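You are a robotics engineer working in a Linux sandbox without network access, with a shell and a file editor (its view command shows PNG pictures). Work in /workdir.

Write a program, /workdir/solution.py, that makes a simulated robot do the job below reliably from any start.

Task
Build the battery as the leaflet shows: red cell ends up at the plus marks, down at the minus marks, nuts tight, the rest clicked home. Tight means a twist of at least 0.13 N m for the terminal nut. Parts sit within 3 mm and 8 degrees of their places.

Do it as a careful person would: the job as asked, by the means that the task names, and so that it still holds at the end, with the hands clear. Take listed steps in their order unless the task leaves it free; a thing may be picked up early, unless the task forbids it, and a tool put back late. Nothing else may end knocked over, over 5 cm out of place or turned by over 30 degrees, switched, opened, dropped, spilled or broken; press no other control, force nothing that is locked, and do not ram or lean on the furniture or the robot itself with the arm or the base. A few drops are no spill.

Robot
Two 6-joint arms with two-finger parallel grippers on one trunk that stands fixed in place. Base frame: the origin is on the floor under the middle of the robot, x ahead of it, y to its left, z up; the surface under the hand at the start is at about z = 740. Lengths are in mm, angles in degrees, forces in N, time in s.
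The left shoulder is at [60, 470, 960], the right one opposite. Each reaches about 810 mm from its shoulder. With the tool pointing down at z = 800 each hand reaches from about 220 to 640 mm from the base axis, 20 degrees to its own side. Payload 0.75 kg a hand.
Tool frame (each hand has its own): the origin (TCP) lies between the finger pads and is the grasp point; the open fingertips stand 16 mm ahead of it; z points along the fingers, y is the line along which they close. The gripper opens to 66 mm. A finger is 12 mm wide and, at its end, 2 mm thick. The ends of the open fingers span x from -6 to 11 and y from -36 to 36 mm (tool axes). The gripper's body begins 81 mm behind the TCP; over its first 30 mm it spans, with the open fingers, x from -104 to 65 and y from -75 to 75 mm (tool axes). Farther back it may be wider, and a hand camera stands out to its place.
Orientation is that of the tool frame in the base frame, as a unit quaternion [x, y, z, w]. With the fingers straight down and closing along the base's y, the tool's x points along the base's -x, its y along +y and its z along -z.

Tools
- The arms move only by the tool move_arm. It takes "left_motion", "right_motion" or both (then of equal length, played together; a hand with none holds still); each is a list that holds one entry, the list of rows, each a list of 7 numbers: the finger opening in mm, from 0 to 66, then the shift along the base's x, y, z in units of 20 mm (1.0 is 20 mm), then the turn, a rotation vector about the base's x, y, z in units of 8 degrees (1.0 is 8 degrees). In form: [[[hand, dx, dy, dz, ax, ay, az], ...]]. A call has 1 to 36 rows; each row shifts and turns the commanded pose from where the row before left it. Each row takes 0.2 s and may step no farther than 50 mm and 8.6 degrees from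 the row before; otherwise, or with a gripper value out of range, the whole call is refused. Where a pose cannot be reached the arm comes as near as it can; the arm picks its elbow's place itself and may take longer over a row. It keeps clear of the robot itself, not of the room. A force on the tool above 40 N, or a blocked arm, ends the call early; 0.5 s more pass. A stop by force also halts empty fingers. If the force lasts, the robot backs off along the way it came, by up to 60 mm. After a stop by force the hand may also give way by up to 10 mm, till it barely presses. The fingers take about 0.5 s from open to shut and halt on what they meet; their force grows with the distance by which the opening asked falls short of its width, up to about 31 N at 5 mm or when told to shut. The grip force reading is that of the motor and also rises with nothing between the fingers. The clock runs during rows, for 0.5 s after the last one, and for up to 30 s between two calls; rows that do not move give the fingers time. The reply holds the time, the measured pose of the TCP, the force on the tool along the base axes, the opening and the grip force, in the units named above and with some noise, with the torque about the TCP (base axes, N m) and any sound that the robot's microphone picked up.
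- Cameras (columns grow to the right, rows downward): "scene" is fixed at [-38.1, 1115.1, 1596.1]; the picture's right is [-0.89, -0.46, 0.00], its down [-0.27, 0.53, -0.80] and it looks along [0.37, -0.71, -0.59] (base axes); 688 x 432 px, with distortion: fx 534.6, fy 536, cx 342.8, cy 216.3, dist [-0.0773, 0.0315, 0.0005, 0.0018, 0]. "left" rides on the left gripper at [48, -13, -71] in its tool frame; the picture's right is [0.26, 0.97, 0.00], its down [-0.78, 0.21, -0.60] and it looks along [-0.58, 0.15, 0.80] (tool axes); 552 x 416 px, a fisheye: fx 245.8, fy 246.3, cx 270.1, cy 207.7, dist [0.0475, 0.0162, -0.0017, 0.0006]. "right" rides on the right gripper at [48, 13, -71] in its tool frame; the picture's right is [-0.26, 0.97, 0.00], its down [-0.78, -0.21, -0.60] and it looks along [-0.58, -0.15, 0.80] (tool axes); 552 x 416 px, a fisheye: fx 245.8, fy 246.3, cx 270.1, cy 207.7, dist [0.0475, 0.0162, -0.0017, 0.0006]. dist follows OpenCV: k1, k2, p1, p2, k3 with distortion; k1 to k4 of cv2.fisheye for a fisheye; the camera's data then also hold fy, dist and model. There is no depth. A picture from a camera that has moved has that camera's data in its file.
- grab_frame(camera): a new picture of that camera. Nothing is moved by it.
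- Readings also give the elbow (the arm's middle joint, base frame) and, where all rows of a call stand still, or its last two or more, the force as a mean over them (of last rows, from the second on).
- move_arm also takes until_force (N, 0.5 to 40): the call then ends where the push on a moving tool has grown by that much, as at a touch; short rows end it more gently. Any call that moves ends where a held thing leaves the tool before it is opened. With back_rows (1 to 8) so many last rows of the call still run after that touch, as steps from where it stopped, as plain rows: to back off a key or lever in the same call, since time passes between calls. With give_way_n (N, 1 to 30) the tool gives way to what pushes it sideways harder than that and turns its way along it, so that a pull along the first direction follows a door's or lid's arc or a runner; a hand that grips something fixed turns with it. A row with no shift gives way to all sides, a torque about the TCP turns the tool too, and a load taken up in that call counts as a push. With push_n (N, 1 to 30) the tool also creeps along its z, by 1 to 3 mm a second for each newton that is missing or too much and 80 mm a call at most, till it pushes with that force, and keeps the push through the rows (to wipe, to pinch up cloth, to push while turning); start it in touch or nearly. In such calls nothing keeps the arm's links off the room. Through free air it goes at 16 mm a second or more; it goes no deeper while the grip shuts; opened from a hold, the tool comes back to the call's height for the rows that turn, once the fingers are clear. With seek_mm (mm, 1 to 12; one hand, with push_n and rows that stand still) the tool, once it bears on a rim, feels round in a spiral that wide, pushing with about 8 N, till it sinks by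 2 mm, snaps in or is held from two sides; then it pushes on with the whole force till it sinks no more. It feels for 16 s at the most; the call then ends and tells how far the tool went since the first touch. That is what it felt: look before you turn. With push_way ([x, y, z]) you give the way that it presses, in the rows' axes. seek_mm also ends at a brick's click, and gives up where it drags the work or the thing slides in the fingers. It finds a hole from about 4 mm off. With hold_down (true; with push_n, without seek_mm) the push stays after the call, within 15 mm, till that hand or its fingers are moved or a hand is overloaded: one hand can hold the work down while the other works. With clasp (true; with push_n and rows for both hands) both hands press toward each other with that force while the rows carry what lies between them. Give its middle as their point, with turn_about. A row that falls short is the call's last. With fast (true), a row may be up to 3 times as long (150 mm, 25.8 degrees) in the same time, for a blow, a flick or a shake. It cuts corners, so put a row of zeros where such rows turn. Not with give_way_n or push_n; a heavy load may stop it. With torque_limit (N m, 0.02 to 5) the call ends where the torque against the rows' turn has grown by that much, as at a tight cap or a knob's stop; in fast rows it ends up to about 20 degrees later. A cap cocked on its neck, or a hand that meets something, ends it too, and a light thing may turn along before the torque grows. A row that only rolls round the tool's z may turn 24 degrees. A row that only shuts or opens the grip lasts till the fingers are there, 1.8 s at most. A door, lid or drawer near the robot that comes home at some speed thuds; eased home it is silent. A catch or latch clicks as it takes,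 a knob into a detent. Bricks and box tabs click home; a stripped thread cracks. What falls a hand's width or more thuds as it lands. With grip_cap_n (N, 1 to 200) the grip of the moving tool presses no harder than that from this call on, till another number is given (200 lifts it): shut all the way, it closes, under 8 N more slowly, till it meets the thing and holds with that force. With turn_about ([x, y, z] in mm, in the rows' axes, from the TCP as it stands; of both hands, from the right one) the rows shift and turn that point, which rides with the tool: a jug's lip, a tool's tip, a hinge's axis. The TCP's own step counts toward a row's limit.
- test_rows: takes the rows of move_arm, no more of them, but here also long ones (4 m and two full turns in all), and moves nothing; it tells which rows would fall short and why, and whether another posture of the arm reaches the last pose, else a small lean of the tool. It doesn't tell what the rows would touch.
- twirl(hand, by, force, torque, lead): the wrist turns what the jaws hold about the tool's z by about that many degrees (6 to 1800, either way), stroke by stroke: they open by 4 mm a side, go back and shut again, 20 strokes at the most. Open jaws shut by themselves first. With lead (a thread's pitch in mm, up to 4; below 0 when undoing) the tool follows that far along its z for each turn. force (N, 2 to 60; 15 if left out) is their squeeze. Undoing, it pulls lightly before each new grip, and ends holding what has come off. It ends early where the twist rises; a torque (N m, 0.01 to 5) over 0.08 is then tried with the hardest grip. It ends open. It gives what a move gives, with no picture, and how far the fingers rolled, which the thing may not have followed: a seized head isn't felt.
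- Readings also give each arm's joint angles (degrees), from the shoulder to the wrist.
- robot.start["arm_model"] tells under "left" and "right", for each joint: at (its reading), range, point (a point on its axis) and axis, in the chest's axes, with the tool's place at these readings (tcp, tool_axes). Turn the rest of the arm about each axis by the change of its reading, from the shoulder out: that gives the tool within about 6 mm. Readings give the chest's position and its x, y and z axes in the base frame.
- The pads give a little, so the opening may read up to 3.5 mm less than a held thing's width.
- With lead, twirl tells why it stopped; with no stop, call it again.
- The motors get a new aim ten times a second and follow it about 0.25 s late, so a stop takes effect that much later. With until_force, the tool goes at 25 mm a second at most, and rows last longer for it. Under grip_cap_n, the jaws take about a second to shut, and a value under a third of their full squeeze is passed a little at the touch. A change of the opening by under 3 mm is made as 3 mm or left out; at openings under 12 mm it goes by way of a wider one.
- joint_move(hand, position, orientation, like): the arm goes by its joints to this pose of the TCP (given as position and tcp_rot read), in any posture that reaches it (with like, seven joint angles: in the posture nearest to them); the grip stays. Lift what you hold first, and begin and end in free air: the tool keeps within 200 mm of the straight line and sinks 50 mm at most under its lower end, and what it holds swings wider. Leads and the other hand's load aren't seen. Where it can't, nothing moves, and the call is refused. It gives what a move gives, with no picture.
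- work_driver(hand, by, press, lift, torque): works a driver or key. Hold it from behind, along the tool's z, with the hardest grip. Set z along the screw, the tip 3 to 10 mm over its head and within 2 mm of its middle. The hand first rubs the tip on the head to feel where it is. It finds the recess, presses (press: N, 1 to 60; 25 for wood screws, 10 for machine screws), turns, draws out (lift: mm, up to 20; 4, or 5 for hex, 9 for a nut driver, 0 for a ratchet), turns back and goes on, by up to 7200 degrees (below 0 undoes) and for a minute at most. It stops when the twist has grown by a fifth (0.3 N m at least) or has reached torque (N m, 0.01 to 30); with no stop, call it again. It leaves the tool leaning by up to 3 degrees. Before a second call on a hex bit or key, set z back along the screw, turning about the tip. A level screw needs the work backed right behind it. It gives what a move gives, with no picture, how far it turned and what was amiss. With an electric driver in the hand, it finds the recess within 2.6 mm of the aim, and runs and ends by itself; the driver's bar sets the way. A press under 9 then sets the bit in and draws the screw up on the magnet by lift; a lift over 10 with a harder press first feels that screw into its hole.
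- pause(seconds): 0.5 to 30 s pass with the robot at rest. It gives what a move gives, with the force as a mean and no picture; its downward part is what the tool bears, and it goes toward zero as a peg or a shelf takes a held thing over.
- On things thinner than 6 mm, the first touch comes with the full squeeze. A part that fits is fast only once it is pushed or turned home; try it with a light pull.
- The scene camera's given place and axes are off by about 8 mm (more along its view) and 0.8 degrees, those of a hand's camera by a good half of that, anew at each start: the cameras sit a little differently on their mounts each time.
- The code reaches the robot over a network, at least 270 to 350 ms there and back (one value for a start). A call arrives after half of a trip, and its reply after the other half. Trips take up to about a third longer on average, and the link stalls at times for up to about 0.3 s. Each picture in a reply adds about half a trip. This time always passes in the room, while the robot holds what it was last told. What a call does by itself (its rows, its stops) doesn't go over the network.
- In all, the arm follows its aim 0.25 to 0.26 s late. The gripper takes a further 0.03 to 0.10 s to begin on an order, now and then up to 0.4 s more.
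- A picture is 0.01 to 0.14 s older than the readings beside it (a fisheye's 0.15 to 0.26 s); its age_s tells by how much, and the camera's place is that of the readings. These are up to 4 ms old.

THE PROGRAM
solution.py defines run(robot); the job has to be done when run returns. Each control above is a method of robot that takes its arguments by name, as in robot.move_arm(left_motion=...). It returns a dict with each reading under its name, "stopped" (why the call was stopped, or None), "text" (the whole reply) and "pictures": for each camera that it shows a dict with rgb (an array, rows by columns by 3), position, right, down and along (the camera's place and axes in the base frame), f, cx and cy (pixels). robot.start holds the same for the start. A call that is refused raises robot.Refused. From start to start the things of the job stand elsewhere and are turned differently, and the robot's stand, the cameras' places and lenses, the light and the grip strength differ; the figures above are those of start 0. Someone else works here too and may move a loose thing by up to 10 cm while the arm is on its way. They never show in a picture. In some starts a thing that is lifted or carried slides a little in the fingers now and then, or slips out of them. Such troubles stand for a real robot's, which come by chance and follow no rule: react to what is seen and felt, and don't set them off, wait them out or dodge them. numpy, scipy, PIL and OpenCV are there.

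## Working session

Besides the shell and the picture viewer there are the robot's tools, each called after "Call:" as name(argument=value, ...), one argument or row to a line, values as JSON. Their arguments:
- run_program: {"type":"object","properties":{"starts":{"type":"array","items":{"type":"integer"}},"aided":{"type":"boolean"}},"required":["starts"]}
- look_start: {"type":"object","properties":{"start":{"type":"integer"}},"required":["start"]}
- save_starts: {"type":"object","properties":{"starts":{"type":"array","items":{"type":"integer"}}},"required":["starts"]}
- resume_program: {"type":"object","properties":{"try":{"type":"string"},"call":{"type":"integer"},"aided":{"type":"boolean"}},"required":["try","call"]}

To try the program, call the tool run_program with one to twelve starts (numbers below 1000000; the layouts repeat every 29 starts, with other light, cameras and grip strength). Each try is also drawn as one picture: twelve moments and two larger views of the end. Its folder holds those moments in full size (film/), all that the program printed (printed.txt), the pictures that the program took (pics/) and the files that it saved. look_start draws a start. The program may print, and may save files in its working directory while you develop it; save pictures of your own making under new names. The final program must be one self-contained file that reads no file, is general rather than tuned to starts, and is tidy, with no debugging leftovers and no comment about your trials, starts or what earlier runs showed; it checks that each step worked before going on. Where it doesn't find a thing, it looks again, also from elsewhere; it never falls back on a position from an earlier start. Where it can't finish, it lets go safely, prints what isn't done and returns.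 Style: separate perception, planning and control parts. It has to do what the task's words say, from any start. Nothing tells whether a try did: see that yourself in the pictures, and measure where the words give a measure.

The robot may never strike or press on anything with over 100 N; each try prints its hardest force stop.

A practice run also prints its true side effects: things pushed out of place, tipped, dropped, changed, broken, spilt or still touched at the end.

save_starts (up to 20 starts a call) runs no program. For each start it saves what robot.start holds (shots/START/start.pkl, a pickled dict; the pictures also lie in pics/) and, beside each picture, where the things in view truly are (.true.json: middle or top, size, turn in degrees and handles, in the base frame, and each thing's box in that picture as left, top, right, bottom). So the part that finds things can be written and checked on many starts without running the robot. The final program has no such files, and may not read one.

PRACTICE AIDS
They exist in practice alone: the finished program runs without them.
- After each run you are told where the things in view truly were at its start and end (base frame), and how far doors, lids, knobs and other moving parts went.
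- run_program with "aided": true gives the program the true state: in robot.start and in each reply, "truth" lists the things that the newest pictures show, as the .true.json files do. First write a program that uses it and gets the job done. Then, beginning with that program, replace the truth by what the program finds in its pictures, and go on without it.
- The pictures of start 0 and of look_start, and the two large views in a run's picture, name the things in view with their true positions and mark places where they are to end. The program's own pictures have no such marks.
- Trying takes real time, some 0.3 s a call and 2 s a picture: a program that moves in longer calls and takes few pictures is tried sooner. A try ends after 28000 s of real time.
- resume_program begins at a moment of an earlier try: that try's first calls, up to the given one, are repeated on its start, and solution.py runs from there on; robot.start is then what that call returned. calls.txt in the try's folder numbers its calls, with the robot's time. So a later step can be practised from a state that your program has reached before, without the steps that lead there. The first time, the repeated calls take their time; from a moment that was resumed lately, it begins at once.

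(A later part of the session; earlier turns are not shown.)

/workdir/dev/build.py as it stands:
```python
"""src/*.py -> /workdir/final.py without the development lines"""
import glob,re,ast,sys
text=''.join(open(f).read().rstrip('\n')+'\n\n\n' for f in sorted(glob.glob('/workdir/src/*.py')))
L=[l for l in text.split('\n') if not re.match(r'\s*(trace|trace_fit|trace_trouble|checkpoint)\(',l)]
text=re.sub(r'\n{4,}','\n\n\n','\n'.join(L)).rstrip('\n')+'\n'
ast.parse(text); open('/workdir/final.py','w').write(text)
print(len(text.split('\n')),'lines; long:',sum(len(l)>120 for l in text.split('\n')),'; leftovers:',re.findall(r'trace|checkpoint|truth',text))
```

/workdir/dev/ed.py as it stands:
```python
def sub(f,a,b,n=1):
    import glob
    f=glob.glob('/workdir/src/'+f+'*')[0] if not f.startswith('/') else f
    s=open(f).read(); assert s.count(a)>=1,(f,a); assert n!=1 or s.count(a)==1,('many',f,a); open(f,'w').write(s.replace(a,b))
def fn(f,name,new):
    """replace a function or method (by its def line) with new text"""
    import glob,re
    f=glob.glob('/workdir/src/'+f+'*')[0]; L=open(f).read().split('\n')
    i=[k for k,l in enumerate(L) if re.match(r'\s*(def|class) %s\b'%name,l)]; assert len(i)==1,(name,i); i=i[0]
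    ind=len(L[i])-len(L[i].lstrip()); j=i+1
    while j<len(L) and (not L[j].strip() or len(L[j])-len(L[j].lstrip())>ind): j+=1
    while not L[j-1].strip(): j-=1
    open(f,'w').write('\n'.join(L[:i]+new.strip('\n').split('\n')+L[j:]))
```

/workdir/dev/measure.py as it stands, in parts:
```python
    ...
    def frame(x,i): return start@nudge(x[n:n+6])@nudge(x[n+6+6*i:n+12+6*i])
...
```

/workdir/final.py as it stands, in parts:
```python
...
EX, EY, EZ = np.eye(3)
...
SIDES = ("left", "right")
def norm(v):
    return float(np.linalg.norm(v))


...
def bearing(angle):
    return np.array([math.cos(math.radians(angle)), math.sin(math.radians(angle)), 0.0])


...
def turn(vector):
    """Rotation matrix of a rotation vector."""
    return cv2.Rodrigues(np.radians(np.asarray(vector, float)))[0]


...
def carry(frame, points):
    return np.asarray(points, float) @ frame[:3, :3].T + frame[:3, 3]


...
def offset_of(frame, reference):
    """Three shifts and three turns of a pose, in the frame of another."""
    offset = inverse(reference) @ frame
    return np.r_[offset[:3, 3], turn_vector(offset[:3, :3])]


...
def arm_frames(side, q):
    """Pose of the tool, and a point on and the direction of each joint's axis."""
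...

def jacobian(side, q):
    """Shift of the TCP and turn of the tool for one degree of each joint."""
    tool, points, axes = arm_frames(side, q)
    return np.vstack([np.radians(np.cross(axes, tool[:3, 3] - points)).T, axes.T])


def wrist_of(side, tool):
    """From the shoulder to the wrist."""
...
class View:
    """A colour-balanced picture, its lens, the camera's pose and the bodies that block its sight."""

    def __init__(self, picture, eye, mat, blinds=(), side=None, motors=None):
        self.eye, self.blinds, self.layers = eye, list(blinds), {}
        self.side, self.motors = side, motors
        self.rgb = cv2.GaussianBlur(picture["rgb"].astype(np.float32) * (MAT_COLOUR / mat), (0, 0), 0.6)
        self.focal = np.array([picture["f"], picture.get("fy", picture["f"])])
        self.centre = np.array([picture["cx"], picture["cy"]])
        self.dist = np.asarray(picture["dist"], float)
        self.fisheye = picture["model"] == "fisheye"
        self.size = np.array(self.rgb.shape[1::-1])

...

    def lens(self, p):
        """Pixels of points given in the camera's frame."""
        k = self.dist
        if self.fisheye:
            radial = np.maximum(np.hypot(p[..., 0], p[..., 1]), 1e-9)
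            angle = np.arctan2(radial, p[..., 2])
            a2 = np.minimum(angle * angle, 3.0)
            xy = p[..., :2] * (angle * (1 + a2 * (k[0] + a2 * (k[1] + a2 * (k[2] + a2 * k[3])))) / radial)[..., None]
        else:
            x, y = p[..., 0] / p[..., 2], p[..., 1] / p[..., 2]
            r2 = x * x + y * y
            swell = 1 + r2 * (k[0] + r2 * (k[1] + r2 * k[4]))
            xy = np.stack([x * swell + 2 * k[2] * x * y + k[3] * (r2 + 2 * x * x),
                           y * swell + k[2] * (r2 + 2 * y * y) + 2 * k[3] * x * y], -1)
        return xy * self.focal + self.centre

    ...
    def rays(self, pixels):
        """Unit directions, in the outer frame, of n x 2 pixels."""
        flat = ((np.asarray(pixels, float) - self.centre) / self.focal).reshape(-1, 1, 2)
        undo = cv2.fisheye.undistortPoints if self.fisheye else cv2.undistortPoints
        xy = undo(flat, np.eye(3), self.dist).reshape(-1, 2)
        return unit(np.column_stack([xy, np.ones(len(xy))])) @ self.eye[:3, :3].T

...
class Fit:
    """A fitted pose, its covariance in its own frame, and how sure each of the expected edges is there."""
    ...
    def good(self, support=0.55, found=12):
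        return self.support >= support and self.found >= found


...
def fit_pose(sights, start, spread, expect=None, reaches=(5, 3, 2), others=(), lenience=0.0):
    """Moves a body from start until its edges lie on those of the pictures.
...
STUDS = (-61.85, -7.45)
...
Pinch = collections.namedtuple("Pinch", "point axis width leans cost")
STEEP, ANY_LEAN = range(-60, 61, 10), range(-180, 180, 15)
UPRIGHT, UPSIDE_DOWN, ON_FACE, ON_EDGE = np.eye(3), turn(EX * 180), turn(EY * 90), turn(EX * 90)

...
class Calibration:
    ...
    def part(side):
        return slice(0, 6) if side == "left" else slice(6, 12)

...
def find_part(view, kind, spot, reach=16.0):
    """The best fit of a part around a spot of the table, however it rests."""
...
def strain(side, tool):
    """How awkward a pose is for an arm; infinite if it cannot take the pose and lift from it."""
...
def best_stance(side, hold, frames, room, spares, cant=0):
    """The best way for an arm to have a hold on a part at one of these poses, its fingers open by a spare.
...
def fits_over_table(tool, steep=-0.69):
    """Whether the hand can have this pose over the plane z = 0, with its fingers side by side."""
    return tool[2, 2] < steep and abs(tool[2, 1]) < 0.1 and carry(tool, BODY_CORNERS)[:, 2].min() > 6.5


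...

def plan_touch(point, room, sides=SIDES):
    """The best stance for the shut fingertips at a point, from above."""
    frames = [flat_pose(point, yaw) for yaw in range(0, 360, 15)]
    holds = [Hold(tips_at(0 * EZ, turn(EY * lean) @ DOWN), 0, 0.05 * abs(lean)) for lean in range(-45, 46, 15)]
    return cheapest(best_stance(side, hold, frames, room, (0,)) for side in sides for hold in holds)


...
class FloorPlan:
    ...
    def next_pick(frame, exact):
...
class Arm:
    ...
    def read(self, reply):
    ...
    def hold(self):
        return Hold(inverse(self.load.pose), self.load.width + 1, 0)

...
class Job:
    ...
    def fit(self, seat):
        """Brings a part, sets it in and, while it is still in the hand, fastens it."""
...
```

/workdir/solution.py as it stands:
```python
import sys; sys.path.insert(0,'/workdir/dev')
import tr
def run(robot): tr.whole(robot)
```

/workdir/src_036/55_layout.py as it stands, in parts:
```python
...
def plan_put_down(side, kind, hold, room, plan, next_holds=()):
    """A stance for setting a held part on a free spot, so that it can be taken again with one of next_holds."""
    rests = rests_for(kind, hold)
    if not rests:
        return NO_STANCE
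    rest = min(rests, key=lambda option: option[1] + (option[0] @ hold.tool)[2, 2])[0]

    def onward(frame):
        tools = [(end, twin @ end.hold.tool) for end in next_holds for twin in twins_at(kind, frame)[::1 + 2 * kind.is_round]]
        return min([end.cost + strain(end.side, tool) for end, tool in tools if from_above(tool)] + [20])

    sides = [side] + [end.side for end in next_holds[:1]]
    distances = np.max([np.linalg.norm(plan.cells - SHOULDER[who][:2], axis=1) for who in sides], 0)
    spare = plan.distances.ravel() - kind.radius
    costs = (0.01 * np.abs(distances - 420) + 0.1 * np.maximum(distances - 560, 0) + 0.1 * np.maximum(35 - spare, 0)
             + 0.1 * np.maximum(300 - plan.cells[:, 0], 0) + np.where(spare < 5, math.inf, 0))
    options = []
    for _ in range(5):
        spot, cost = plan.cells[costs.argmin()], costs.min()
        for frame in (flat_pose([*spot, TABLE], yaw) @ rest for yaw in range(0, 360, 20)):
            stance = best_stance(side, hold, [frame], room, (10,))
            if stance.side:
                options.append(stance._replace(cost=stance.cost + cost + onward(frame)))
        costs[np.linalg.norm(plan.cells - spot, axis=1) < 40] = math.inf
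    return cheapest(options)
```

```bash
cd /workdir; cat src/48_scene.py src/55_layout.py; cd dev; python build.py; awk 'length>120{print FILENAME": "FNR": "length}' ../final.py
```

```text
# ======================================================================================
# PERCEPTION 6: exact poses of parts on the table, in the hand and in the housing
# ======================================================================================

VIEW_SPREAD = np.diag([1.5, 1.5, 1.5, 0.7, 0.7, 0.7])**2
LENIENCE = 0.28


def best_starts(scans, count=8):
    return [start for _, start in sorted(scans, key=lambda scanned: -scanned[0])[:count]]


def fit_roughly(view, kind, start, shifts, turns):
    """Fits a part from a rough pose that may be off by so many mm and degrees about its middle."""
    spread = spread_about(start, carry(start, kind.middle), shifts, turns)
    return fit_pose([(view, kind.shape)], start, spread, reaches=(8, 5, 3, 2))


def find_part(view, kind, spot, reach=16.0):
    """The best fit of a part around a spot of the table, however it rests."""
    step = 2.0 + kind.radius / 60
    shifts = grid(step, reach * EX, reach * EY)
    fits = []
    for rest, _ in kind.rests:
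        period = 1 if kind.is_round and abs(rest[2, 2]) > 0.5 else 360
        period = 180 if period == 360 and len(kind.twins) == 2 and abs(rest[2, 2]) > 0.5 else period
        lifts = (0, 13) if kind.tilts or kind is NUT and period == 1 else (0,)
        frames = [flat_pose([*spot[:2], TABLE + lift], yaw) @ rest for lift in lifts
                  for yaw in np.arange(0, period, min(12, 350 / kind.radius))]
        starts = [scan(view, kind.shape, frames, shifts)[1]]
        if kind.tilts:
            middle = carry(starts[0], kind.middle)
            frames = [turned_about(starts[0], turn(bearing(way) * tilt), middle)
                      for way in range(0, 360, 45) for tilt in (10, 20)]
            starts.append(scan(view, kind.shape, frames, grid(2, 4 * EX, 4 * EY, 4 * EZ))[1])
        tilt = 10 if kind.tilts else 2.5
        fits += [fit_roughly(view, kind, start, (10, 10, 8), (tilt, tilt, 10)) for start in starts]
    fit = best_fit(fits)
    if kind is HOUSING or fit.good(0.72):
        return fit
    leaning = find_leaning(view, kind, spot)
    return leaning if leaning.good(0.7) and leaning.merit > fit.merit + 0.08 else fit


def find_leaning(view, kind, spot, level=TABLE + 10, doubt=8):
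    """The best fit of a part that has fallen and lies on or against something, at about this level."""
    if kind.is_round:
        rots = [turn(bearing(way) * tilt) for tilt in range(6, 180, 12)
                for way in np.arange(0, 360, 13 / math.sin(math.radians(tilt)))]
    else:
        tilts = [0 * EX] + [bearing(way) * 16 for way in range(0, 360, 60)]
        rots = [turn(tilt) @ turn(EZ * yaw) @ rest[:3, :3]
                for rest, _ in kind.rests for yaw in range(0, 360, 12) for tilt in tilts]
    reach, scans = doubt + 0.6 * min(kind.radius, 40), []
    shifts = grid(3, reach * EX, reach * EY)
    for rot in rots:
        height = level - ((kind.corners - kind.middle) @ rot[2]).min()
        middle = view.on_level([view.project(spot)], height)[0]
        scans.append(scan(view, kind.shape, [pose(middle - rot @ kind.middle, rot)], shifts))
    return best_fit(fit_roughly(view, kind, start, (10, 10, 10), (10, 10, 10)) for start in best_starts(scans))


def find_askew(view, seat, housing):
    """The best fit of a part that sits askew on its seat or has fallen over there."""
    kind, frame, rise = seat.kind, housing @ seat.pose, max(seat.travel, 20)
    middle = carry(frame, kind.middle)
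    tilts = [0 * EX] + [bearing(way) * tilt for way in range(0, 360, 45) for tilt in (8, 16)]
    frames = [turned_about(frame, turn(tilt) @ turn(EZ * yaw), middle)
              for tilt in tilts for yaw in ([0] if kind.is_round else range(-10, 11, 5))]
    shifts = grid(2.2, 11 * EX, 11 * EY, rise / 2 * EZ) + rise / 2 * EZ
    starts = best_starts(scan(view, kind.shape, [each], shifts) for each in frames)
    fits = [fit_roughly(view, kind, start, (6, 6, 8), (8, 8, 8)) for start in starts]
    if not kind.is_long:
        under = carry(housing, [*seat.pose[:2, 3], np.clip(seat.pose[2, 3], DECK, 76)])
        fits.append(find_leaning(view, kind, under + 8 * EZ, under[2], 18))
    return best_fit(fits)


def refit(view, kind, fit):
    """Takes one more view of a part that is thought to lie still."""
    start = scan(view, kind.shape, [fit.pose], grid(1.5, 6 * EX, 6 * EY))[1]
    return fit_pose([(view, kind.shape)], start, fit.covariance + VIEW_SPREAD, fit.pose)


def levelled(kind, fit):
    """The pose set straight if the part seems to rest on a level surface."""
    frame, middle = fit.pose, carry(fit.pose, kind.middle)
    up = max((sign * axis for axis in frame[:3, :3].T for sign in (-1, 1)), key=lambda axis: axis[2])
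    if kind.is_round and abs(frame[2, 2]) < 0.1:
        return turned_about(frame, turn_onto(frame[:3, 2], frame[:3, 2] * [1, 1, 0]), middle)
    return turned_about(frame, turn_onto(up, EZ), middle) if angle_between(up, EZ) < 5 else frame


def fit_in_hand(view, tool, load, others=()):
    """The pose of a held part in the tool's frame. Between the pads it can slide and swing, and it may sit askew."""
    shape, expect = load.kind.held_shape, tool @ load.pose

    def fit_from(start, shifts, turns):
        spread = spread_about(load.pose, TIP, shifts, turns)
        return fit_pose([(view, shape)], start, spread, expect, others=others, lenience=LENIENCE)

    def search(skews, swings, spread):
        frames = [tool @ turned_about(load.pose, turn(EX * skew) @ turn(EY * swing), TIP - 4 * EZ)
                  for skew in skews for swing in swings]
        shifts = grid(1.2, 11 * tool[:3, 0], 11 * tool[:3, 2])
        starts = best_starts((scan(view, shape, [frame], shifts, others) for frame in frames), 4)
        return best_fit(fit_from(start, *spread) for start in starts)

    fit = fit_from(expect, (1.5, 0.3, 1.5), (1.0, 2.0, 0.8))
    for enough, skews, reach, spread in ((0.88, [0], 32, ((5, 0.4, 5), (1.5, 16, 1))),
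                                         (0.7, [-15, -10, -5, 5, 10, 15], 12, ((4, 2, 4), (10, 8, 2))),
                                         (0.55, [0], 92, ((5, 0.4, 5), (1.5, 46, 1)))):
        if fit.merit < enough:
            other = search(skews, range(-reach, reach + 1, 4), spread)
            fit = other if other.good(0.7) and other.merit > fit.merit + 0.06 else fit
    fit.pose = inverse(tool) @ fit.pose
    return fit


def nut_way_up(view, tool, load):
    """The held nut the way up that it looks, if one of its ends shows: its top is plain, its foot has a collar."""
    flipped = load._replace(pose=turned_about(load.pose, turn(EY * 180), carry(load.pose, 9 * EZ)))
    sight = unit(carry(inverse(tool), view.eye[:3, 3]) - TIP)
    foot_shows, top_shows = sorted((load, flipped), key=lambda option: option.pose[:3, 2] @ sight)
    if top_shows.pose[:3, 2] @ sight < 0.5:
        return load
    spokes = [[bearing(way) * radius + 14 * EZ for radius in np.arange(4.2, 8.1, 0.5)] for way in range(0, 360, 15)]
    pixels = view.project(carry(tool @ fit_in_hand(view, tool, top_shows).pose, spokes))
    unevenness = np.percentile(np.ptp(np.log(view.sample(pixels).sum(-1) + 20), axis=1), 65)
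    return top_shows if unevenness < 0.3 else foot_shows


def fit_offered(view, kind, frame, tool):
    """The pose of a part that the other hand holds out in front of this tool."""
    start = scan(view, kind.held_shape, [frame], grid(1.2, 10 * tool[:3, 0], 10 * tool[:3, 1]))[1]
    return fit_pose([(view, kind.held_shape)], start, [3, 3, 3, 1.2, 1.2, 1.2], frame, lenience=LENIENCE)


class Scene:
    """What is known: the table, the motors' offsets, the housing's pose and the parts in it."""

    def __init__(self):
        self.table, self.calibration = Table(), Calibration()
        self.fitted, self.laid = [], []

    @property
    def housing(self):
        return self.calibration.housing

    def bodies(self):
        return [(HOUSING, pose())] + [(seat.kind, seat.pose) for seat in self.fitted]

    def assembly_solids(self):
        return [solid for kind, frame in self.bodies() for solid in placed(kind.solids, self.housing @ frame)]

    def laid_solids(self):
        return [solid for kind, frame in self.laid for solid in placed(kind.solids, frame)]

    def assembly_shape(self, eye, also=()):
        bodies = self.bodies() + list(also)
        solids = [placed(kind.solids, frame) for kind, frame in bodies]
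        edges = Edges()
        for index, (kind, frame) in enumerate(bodies):
            others = itertools.chain(*solids[:index], *solids[index + 1:])
            edges += kind.shape(carry(inverse(frame), eye)).moved(frame).unhidden(eye, others, 0.7)
        return edges

    def fit_housing(self, view, reach=0.0, swing=0.0, others=()):
        """Fits the housing with the parts in it, within so many mm and degrees of where it was."""
        start = self.housing
        if reach:
            frames = [start @ flat_pose((0, 0, 0), yaw) for yaw in np.arange(-swing, swing + 1, 4)]
            start = scan(view, self.assembly_shape, frames, grid(2.5, reach * EX, reach * EY), others)[1]
        shift, spin = np.sqrt(self.calibration.doubt(view.side)) + [2.0, 0.7]
        spread = [shift + 3, shift + 3, shift, spin, spin, spin + 3]
        return fit_pose([(view, self.assembly_shape)], start, spread, reaches=(8, 5, 3, 2), others=others)

    def follow_housing(self, view, start, others):
        """Fits the housing where it was in the last picture or, failing that, a little aside."""
        sights = [(view, self.assembly_shape)]
        fit = fit_pose(sights, start, [1.5, 1.5, 1, 0.4, 0.4, 0.6], others=others)
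        if fit.good(0.6, 25):
            return fit
        frames = [start @ flat_pose((0, 0, 0), yaw) for yaw in range(-6, 7, 2)]
        start = scan(view, self.assembly_shape, frames, grid(1.5, 9 * EX, 9 * EY), others)[1]
        moved = fit_pose(sights, start, [3, 3, 2, 0.4, 0.4, 2], reaches=(6, 3, 2), others=others)
        return moved if moved.support > fit.support + 0.15 else fit

    def fit_in_seat(self, view, seat, housing):
        """Fits a part in its seat or on its way into it."""
        frame = housing @ seat.pose
        others = [solid.moved(housing @ at) for kind, at in self.bodies() for solid in kind.solids]
        start = scan(view, seat.kind.shape, [frame], np.outer(np.arange(0, seat.travel + 2, 1.5), EZ), others)[1]
        fits = [fit_pose([(view, seat.kind.shape)], at, [0.5, 0.5, 4, 1.5, 1.5, 1], others=others) for at in (frame, start)]
        return fits[1] if fits[1].merit > fits[0].merit + 0.1 else fits[0]


# ======================================================================================
# PLANNING 2: where to build, and where to put a part down
# ======================================================================================

PLAN_STEP = 5.0
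PLAN_ORIGIN = np.array([150.0, -600.0])
PLAN_SIZE = (100, 241)
MOVE_COST = 2.0
ROOM_TO_TAKE = {FUSE: 58, CAP: 28}

Site = collections.namedtuple("Site", "cost frame in_way")


class FloorPlan:
    """A map of the table with the distance from each place to what is not known to be free."""

    def __init__(self, room, ignore=(), avoid=()):
        cells = np.indices(PLAN_SIZE).reshape(2, -1).T * PLAN_STEP + PLAN_ORIGIN
        points = np.column_stack([cells, np.full(len(cells), TABLE + 3)])
        free = room.table.free(points) | (distance_to(room.own, points) < 12)
        for at, radius in ignore:
            free |= np.linalg.norm(cells - at[:2], axis=1) < radius
        free &= (distance_to(room.solids + list(avoid), points) > 0) & (cells[:, 0] > TABLE_X[0])
        free = cv2.morphologyEx(free.reshape(PLAN_SIZE).astype(np.uint8), cv2.MORPH_CLOSE, np.ones((2, 2), np.uint8))
        self.cells = cells
        self.distances = cv2.distanceTransform(np.pad(free, 1), cv2.DIST_L2, 5)[1:-1, 1:-1] * PLAN_STEP

    def clearance(self, points):
        index = np.clip(np.round((points[..., :2] - PLAN_ORIGIN) / PLAN_STEP).astype(int), 0, np.array(PLAN_SIZE) - 1)
        return self.distances[index[..., 0], index[..., 1]]


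def footprint(frame, margin):
    return Solid.box((-91 - margin, 91 + margin), (-27.5 - margin, 27.5 + margin), (-5, TALLEST)).moved(frame)


def reach_cost(frame, sides):
    """How hard the seats are to reach with the housing at a pose; sides tells which arm brings each kind."""
    leaning = FUSE_SEAT.pose @ tips_at(12 * EZ, turn(EY * 45) @ DOWN)
    cost = min(min(1.5 * strain(side, shifted(frame @ leaning, -12 * EX)) + 2 * (side != sides.get(FUSE, side))
                   for side in SIDES), 30)
    for seat in SEATS:
        at = carry(frame, seat.pose[:3, 3])
        distances = {side: norm((at - SHOULDER[side])[:2]) for side in SIDES}
        distance = max(distances.values()) if seat.kind not in sides else distances[sides[seat.kind]]
        cost += 0.01 * max(distance - 500, 0) + 0.06 * max(distance - 555, 0)
        cost += 0.2 * max(TRUNK_FRONT + 62 - at[0], 0) + 0.008 * max(TRUNK_FRONT + 120 - at[0], 0)
    return cost


def building_sites(plan, loose, sides):
    """For each heading the best pose of the housing, with the loose parts that lie in the way; the best first."""
    best = []
    for yaw in range(-180, 180, 10):
        outline, sites = outline_of(HOUSING, flat_pose((0, 0, 0), yaw)), []
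        for x, y in itertools.product(range(270, 400, 10), range(-80, 81, 10)):
            clearance = plan.clearance(outline + [x, y]).min()
            if clearance < 10:
                continue
            frame = flat_pose((x, y, TABLE), yaw)
            gaps = [np.linalg.norm(outline + [x, y] - at[:2], axis=1).min() - ROOM_TO_TAKE.get(kind, 0.7 * kind.radius)
                    for kind, at in loose]
            in_way = [part for part, room in zip(loose, gaps) if room < 25]
            cost = (reach_cost(frame, sides) + 0.06 * max(35 - clearance, 0) + 3 * len(in_way)
                    + 0.03 * sum(50 - room for room in gaps if 25 <= room < 50))
            sites.append(Site(cost, frame, in_way))
        best += [cheapest(sites)] if sites else []
    return sorted(best, key=lambda site: site.cost)


def best_site(side, hold, sites, room):
    """The site that is best reached with this hold on the housing; from a poor one it is moved again."""
    options = []
    for site in sites:
        loss = min(site.cost - sites[0].cost, 3 * MOVE_COST + 3 * len(site.in_way))
        options.append(site._replace(cost=loss + best_stance(side, hold, [site.frame], room, (11,)).cost))
    return cheapest(options)


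def resting(kind, hold):
    """How a part with this hold on it is best set on the table: flat if the hand can lean so far, else aslant."""
    options = []
    for (rest, cost), twin in itertools.product(kind.rests, kind.twins):
        fingers = (rest @ twin @ hold.tool)[:3, 2]
        for slant in range(0, 181, 3):
            frame = pose(rot=turn(unit(np.cross(fingers, -EZ)) * slant)) @ rest @ twin
            lowest = min(kind.bottom(frame), carry(frame @ hold.tool, hand_points(round(hold.width + 10)))[:, 2].min())
            frame = shifted(frame, -np.array([*carry(frame, kind.middle)[:2], lowest]))
            tool = frame @ hold.tool
            if tool[2, 2] < -0.68 and carry(tool, BODY_CORNERS)[:, 2].min() > 7.5:
                options.append((cost + 1.5 * slant + tool[2, 2] + 60 * max(abs(tool[2, 1]) - 0.1, 0), frame))
                break
    return min(options, key=lambda option: option[0])[1]


def plan_put_down(side, kind, hold, room, plan, used, next_holds=()):
    """A stance for setting a held part on a free spot, not one of the used, where one of next_holds can take it."""
    def next_pick(frame, exact):
        if not next_holds:
            return 0
        frames = twins_at(kind, frame)[::1 + 2 * kind.is_round]
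        if exact:
            own = Room(room.table, room.solids, placed(kind.solids, frame))
            return min([end.cost + best_stance(end.side, end.hold, frames, own, (14,)).cost for end in next_holds] + [40])
        tools = [(end, twin @ end.hold.tool) for end in next_holds for twin in frames]
        return min([end.cost + strain(end.side, tool) for end, tool in tools if from_above(tool)] + [40])

    sides = [side] + [end.side for end in next_holds[:1]]
    distances = np.max([np.linalg.norm(plan.cells - SHOULDER[who][:2], axis=1) for who in sides], 0)
    spare = plan.distances.ravel() - kind.radius
    costs = (0.01 * np.abs(distances - 420) + 0.03 * np.maximum(distances - 560, 0) + 0.1 * np.maximum(35 - spare, 0)
             + 0.1 * np.maximum(300 - plan.cells[:, 0], 0) + np.where(spare < 5, math.inf, 0))
    for spot in used:
        costs += 8 * (np.linalg.norm(plan.cells - spot[:2], axis=1) < 40)
    rest, chances, best = resting(kind, hold), [], NO_STANCE
    while len(chances) < 24 * 18 and costs.min() < math.inf:
        spot = plan.cells[costs.argmin()]
        for frame in (flat_pose([*spot, TABLE], yaw) @ rest for yaw in range(0, 360, 20)):
            chances.append((costs.min() + strain(side, frame @ hold.tool) + next_pick(frame, False), costs.min(), frame))
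        costs[np.linalg.norm(plan.cells - spot, axis=1) < 45] = math.inf
    for least, cost, frame in sorted(chances, key=lambda chance: chance[0])[:120]:
        if least < best.cost:
            stance = best_stance(side, hold, [frame], room, (10,))
            best = cheapest([best, stance._replace(cost=stance.cost + cost + next_pick(frame, True))])
    return best


2903 lines; long: 11 ; leftovers: []
../final.py: 655: 121
../final.py: 878: 131
../final.py: 896: 123
../final.py: 1280: 124
../final.py: 1488: 121
../final.py: 1540: 123
../final.py: 1746: 122
../final.py: 1761: 121
../final.py: 2113: 125
../final.py: 2118: 121
../final.py: 2171: 122
```

```bash
cd /workdir/dev; awk 'length>120{print FNR": "$0}' ../final.py; python - <<'EOF'
import ast,collections,re
src=open('/workdir/final.py').read(); t=ast.parse(src)
uses=collections.Counter()
for n in ast.walk(t):
    if isinstance(n,ast.Name) and isinstance(n.ctx,ast.Load): uses[n.id]+=1
    if isinstance(n,ast.Attribute) and isinstance(n.ctx,ast.Load): uses[n.attr]+=1
for n in ast.walk(t):
    if isinstance(n,(ast.FunctionDef,ast.ClassDef)) and not uses[n.name] and not n.name.startswith('__'): print('unused def',n.name)
    if isinstance(n,ast.Attribute) and isinstance(n.ctx,ast.Store) and not uses[n.attr]: print('unused attr',n.attr,n.lineno)
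    if isinstance(n,ast.Import):
        for a in n.names:
            if not uses[a.asname or a.name]: print('unused import',a.name)
for n in t.body:
    if isinstance(n,ast.Assign):
        for m in ast.walk(n.targets[0]):
            if isinstance(m,ast.Name) and not uses[m.id]: print('unused global',m.id)
for f in ast.walk(t):
    if isinstance(f,ast.FunctionDef):
        loads={n.id for n in ast.walk(f) if isinstance(n,ast.Name) and isinstance(n.ctx,ast.Load)}
        for n in ast.walk(f):
            if isinstance(n,ast.Name) and isinstance(n.ctx,ast.Store) and n.id not in loads and n.id!='_': print('unused local',f.name,n.id)
        for a in f.args.args:
            if a.arg not in loads and a.arg not in('self','cls'): print('unused arg',f.name,a.arg)
# defaults never overridden
calls=collections.defaultdict(list)
for n in ast.walk(t):
    if isinstance(n,ast.Call): calls[n.func.id if isinstance(n.func,ast.Name) else getattr(n.func,'attr',None)].append(n)
for c in [t]+[n for n in t.body if isinstance(n,ast.ClassDef)]:
  for f in c.body:
    if isinstance(f,ast.FunctionDef):
        names=[a.arg for a in f.args.args if a.arg not in('self','cls')]; nd=len(f.args.defaults); nm=c.name if f.name=='__init__' else f.name
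        for i,a in enumerate(names):
            if i>=len(names)-nd and not any(len(k.args)>i or any(w.arg==a for w in k.keywords) or any(isinstance(x,ast.Starred) for x in k.args) for k in calls[nm]): print('default never set',nm,a)
EOF
```

```text
655:             step = -np.linalg.solve(normal, slopes.T @ (weights * miss) + prior @ np.r_[offset_of(frame, expect), swell])
878:                + [Pinch(bearing(way + 90) * 5 + [STUDS[1], 0, 54], bearing(way), 9, (30, 42, 54), 2) for way in range(0, 360, 15)])
896:              [(UPRIGHT, 20), (ON_FACE, 0)], [Pinch((0, 0, 35), EX, 7.8, STEEP, 0), Pinch((0, 0, 33), EY, 32, ANY_LEAN, 1)],
1280:         fits = [fit_pose([(view, seat.kind.shape)], at, [0.5, 0.5, 4, 1.5, 1.5, 1], others=others) for at in (frame, start)]
1488:     costs = (cost for rest, cost in kind.rests for twin in kind.twins if fits_over_table(rest @ twin @ hold.tool, steep))
1540:     """The ways in which an arm can slide a part. The fingertips follow its turn, and straighten up as they come nearer."""
1746:             return min([end.cost + best_stance(end.side, end.hold, frames, own, (14,)).cost for end in next_holds] + [40])
1761:             chances.append((costs.min() + strain(side, frame @ hold.tool) + next_pick(frame, False), costs.min(), frame))
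2113:         near = sorted((at for at in blobs if norm((at - spot)[:2]) < 20 + 0.6 * kind.radius), key=lambda at: norm(at - spot))
2118:         fit = max(refit(view, kind, fit), find_part(view, kind, carry(fit.pose, kind.middle), 6), key=lambda f: f.good())
2171:         """Brings the fingers close over a pose that was planned for a part; returns the part's pose and that one anew."""
unused def jacobian
unused global ON_EDGE
default never set joint_path step
default never set plan_touch sides
default never set inside border
default never set sees margin
default never set assembly_shape also
default never set settle tries
```

```bash
cd /workdir/dev; grep -n "jacobian\|ON_EDGE" *.py | head; grep -n "crease" ../src/*.py | wc -l;  grep -n "fisheye" ../src/*.py; cat > /tmp/e3.py <<'EOF'
from ed import *
sub('20','''            step = -np.linalg.solve(normal, slopes.T @ (weights * miss) + prior @ np.r_[offset_of(frame, expect), swell])
''','''            pull = slopes.T @ (weights * miss) + prior @ np.r_[offset_of(frame, expect), swell]
            step = -np.linalg.solve(normal, pull)
''')
sub('30','''               + [Pinch(bearing(way + 90) * 5 + [STUDS[1], 0, 54], bearing(way), 9, (30, 42, 54), 2) for way in range(0, 360, 15)])''',
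'''               + [Pinch(bearing(way + 90) * 5 + [STUDS[1], 0, 54], bearing(way), 9, (30, 42, 54), 2)
                  for way in range(0, 360, 15)])''')
sub('30','''             [(UPRIGHT, 20), (ON_FACE, 0)], [Pinch((0, 0, 35), EX, 7.8, STEEP, 0), Pinch((0, 0, 33), EY, 32, ANY_LEAN, 1)],
             held_shape=board_shape)''','''             [(UPRIGHT, 20), (ON_FACE, 0)],
             [Pinch((0, 0, 35), EX, 7.8, STEEP, 0), Pinch((0, 0, 33), EY, 32, ANY_LEAN, 1)], held_shape=board_shape)''')
sub('30','UPRIGHT, UPSIDE_DOWN, ON_FACE, ON_EDGE = np.eye(3), turn(EX * 180), turn(EY * 90), turn(EX * 90)','UPRIGHT, UPSIDE_DOWN, ON_FACE = np.eye(3), turn(EX * 180), turn(EY * 90)')
sub('48','''        fits = [fit_pose([(view, seat.kind.shape)], at, [0.5, 0.5, 4, 1.5, 1.5, 1], others=others) for at in (frame, start)]
        return fits[1] if fits[1].merit > fits[0].merit + 0.1 else fits[0]''','''        home, above = (fit_pose([(view, seat.kind.shape)], at, [0.5, 0.5, 4, 1.5, 1.5, 1], others=others)
                       for at in (frame, start))
        return above if above.merit > home.merit + 0.1 else home''')
sub('50','''    costs = (cost for rest, cost in kind.rests for twin in kind.twins if fits_over_table(rest @ twin @ hold.tool, steep))
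    return min(costs, default=math.inf)''','''    return min((cost for rest, cost in kind.rests for twin in kind.twins
                if fits_over_table(rest @ twin @ hold.tool, steep)), default=math.inf)''')
sub('50','"""The ways in which an arm can slide a part. The fingertips follow its turn, and straighten up as they come nearer."""','"""The ways in which an arm can slide a part. The fingertips follow its turn, and straighten up as they near."""')
sub('50','def plan_touch(point, room, sides=SIDES):','def plan_touch(point, room):')
sub('50','for side in sides for hold in holds)','for side in SIDES for hold in holds)')
sub('55','''            return min([end.cost + best_stance(end.side, end.hold, frames, own, (14,)).cost for end in next_holds] + [40])''',
'''            return min(40, *(end.cost + best_stance(end.side, end.hold, frames, own, (14,)).cost for end in next_holds))''')
sub('55','''        spot = plan.cells[costs.argmin()]
''','''        spot, cost = plan.cells[costs.argmin()], costs.min()
''')
sub('55','chances.append((costs.min() + strain(side, frame @ hold.tool) + next_pick(frame, False), costs.min(), frame))','chances.append((cost + strain(side, frame @ hold.tool) + next_pick(frame, False), cost, frame))')
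sub('70','''        near = sorted((at for at in blobs if norm((at - spot)[:2]) < 20 + 0.6 * kind.radius), key=lambda at: norm(at - spot))
''','''        near = [at for at in blobs if norm((at - spot)[:2]) < 20 + 0.6 * kind.radius]
        near.sort(key=lambda at: norm(at - spot))
''')
sub('70','''find_part(view, kind, carry(fit.pose, kind.middle), 6), key=lambda f: f.good())''','''find_part(view, kind, carry(fit.pose, kind.middle), 6), key=Fit.good)''')
sub('70','''"""Brings the fingers close over a pose that was planned for a part; returns the part's pose and that one anew."""''','''"""Brings the fingers close over a pose planned for a part; returns the part's pose and that one anew."""''')
sub('15','''def jacobian(side, q):
    """Shift of the TCP and turn of the tool for one degree of each joint."""
    tool, points, axes = arm_frames(side, q)
    return np.vstack([np.radians(np.cross(axes, tool[:3, 3] - points)).T, axes.T])


''','')
# only the hands' fisheye cameras are used
fn('20','lens','''
    def lens(self, p):
        """Pixels of points given in the camera's frame."""
        k = self.dist
        radial = np.maximum(np.hypot(p[..., 0], p[..., 1]), 1e-9)
        angle = np.arctan2(radial, p[..., 2])
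        a2 = np.minimum(angle * angle, 3.0)
        xy = p[..., :2] * (angle * (1 + a2 * (k[0] + a2 * (k[1] + a2 * (k[2] + a2 * k[3])))) / radial)[..., None]
        return xy * self.focal + self.centre
''')
sub('20','''        undo = cv2.fisheye.undistortPoints if self.fisheye else cv2.undistortPoints
        xy = undo(flat, np.eye(3), self.dist).reshape(-1, 2)''','''        xy = cv2.fisheye.undistortPoints(flat, np.eye(3), self.dist).reshape(-1, 2)''')
sub('20','''        self.fisheye = picture["model"] == "fisheye"
''','')
sub('20','''        if self.fisheye:
            within &= np.linalg.norm(pixels - self.size / 2, axis=-1) < 0.505 * self.size[0] - border
        return within''','''        return within & (np.linalg.norm(pixels - self.size / 2, axis=-1) < 0.505 * self.size[0] - border)''')
sub('20','"""A colour-balanced picture, its lens,','"""A colour-balanced picture of a hand camera, its lens,')
EOF
PYTHONPATH=. python /tmp/e3.py; python build.py;  awk 'length>120{print FNR": "$0}' ../final.py; grep -n "View(" ../src/*.py
```

```text
4
../src/20_vision.py:75:        self.fisheye = picture["model"] == "fisheye"
../src/20_vision.py:97:        if self.fisheye:
../src/20_vision.py:116:        undo = cv2.fisheye.undistortPoints if self.fisheye else cv2.undistortPoints
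../src/20_vision.py:127:        if self.fisheye:
2890 lines; long: 0 ; leftovers: []
../src/60_arm_control.py:166:        return View(picture, tool @ self.mount, MAT_COLOUR if self.mat is None else self.mat,
```

```bash
cd /workdir; ls runs/053_start116 | head -40; head -5 runs/053_start116/calls.txt | cut -c1-300; tail -3 runs/053_start116/calls.txt | cut -c1-300; df -h . | tail -1; cp final.py solution.py; cp -r src src_057
```

```text
calls.txt
film
film.png
log.txt
moves.pkl
pics
printed.txt
shots.pkl
solution.py
state_1029.pkl.gz
state_1063.pkl.gz
state_121.pkl.gz
state_182.pkl.gz
state_245.pkl.gz
state_284.pkl.gz
state_343.pkl.gz
state_398.pkl.gz
state_446.pkl.gz
state_497.pkl.gz
state_531.pkl.gz
state_564.pkl.gz
state_603.pkl.gz
state_61.pkl.gz
state_751.pkl.gz
state_88.pkl.gz
state_900.pkl.gz
state_931.pkl.gz
state_987.pkl.gz
1 0.9 s joint_move
2 1.9 s joint_move
3 2.9 s joint_move
4 4.0 s joint_move
5 7.8 s move_arm
1062 2150.6 s move_arm
1063 2150.9 s grab_frame
1064 2156.4 s move_arm
/dev/vda        252G   12G   71G  14% /
```

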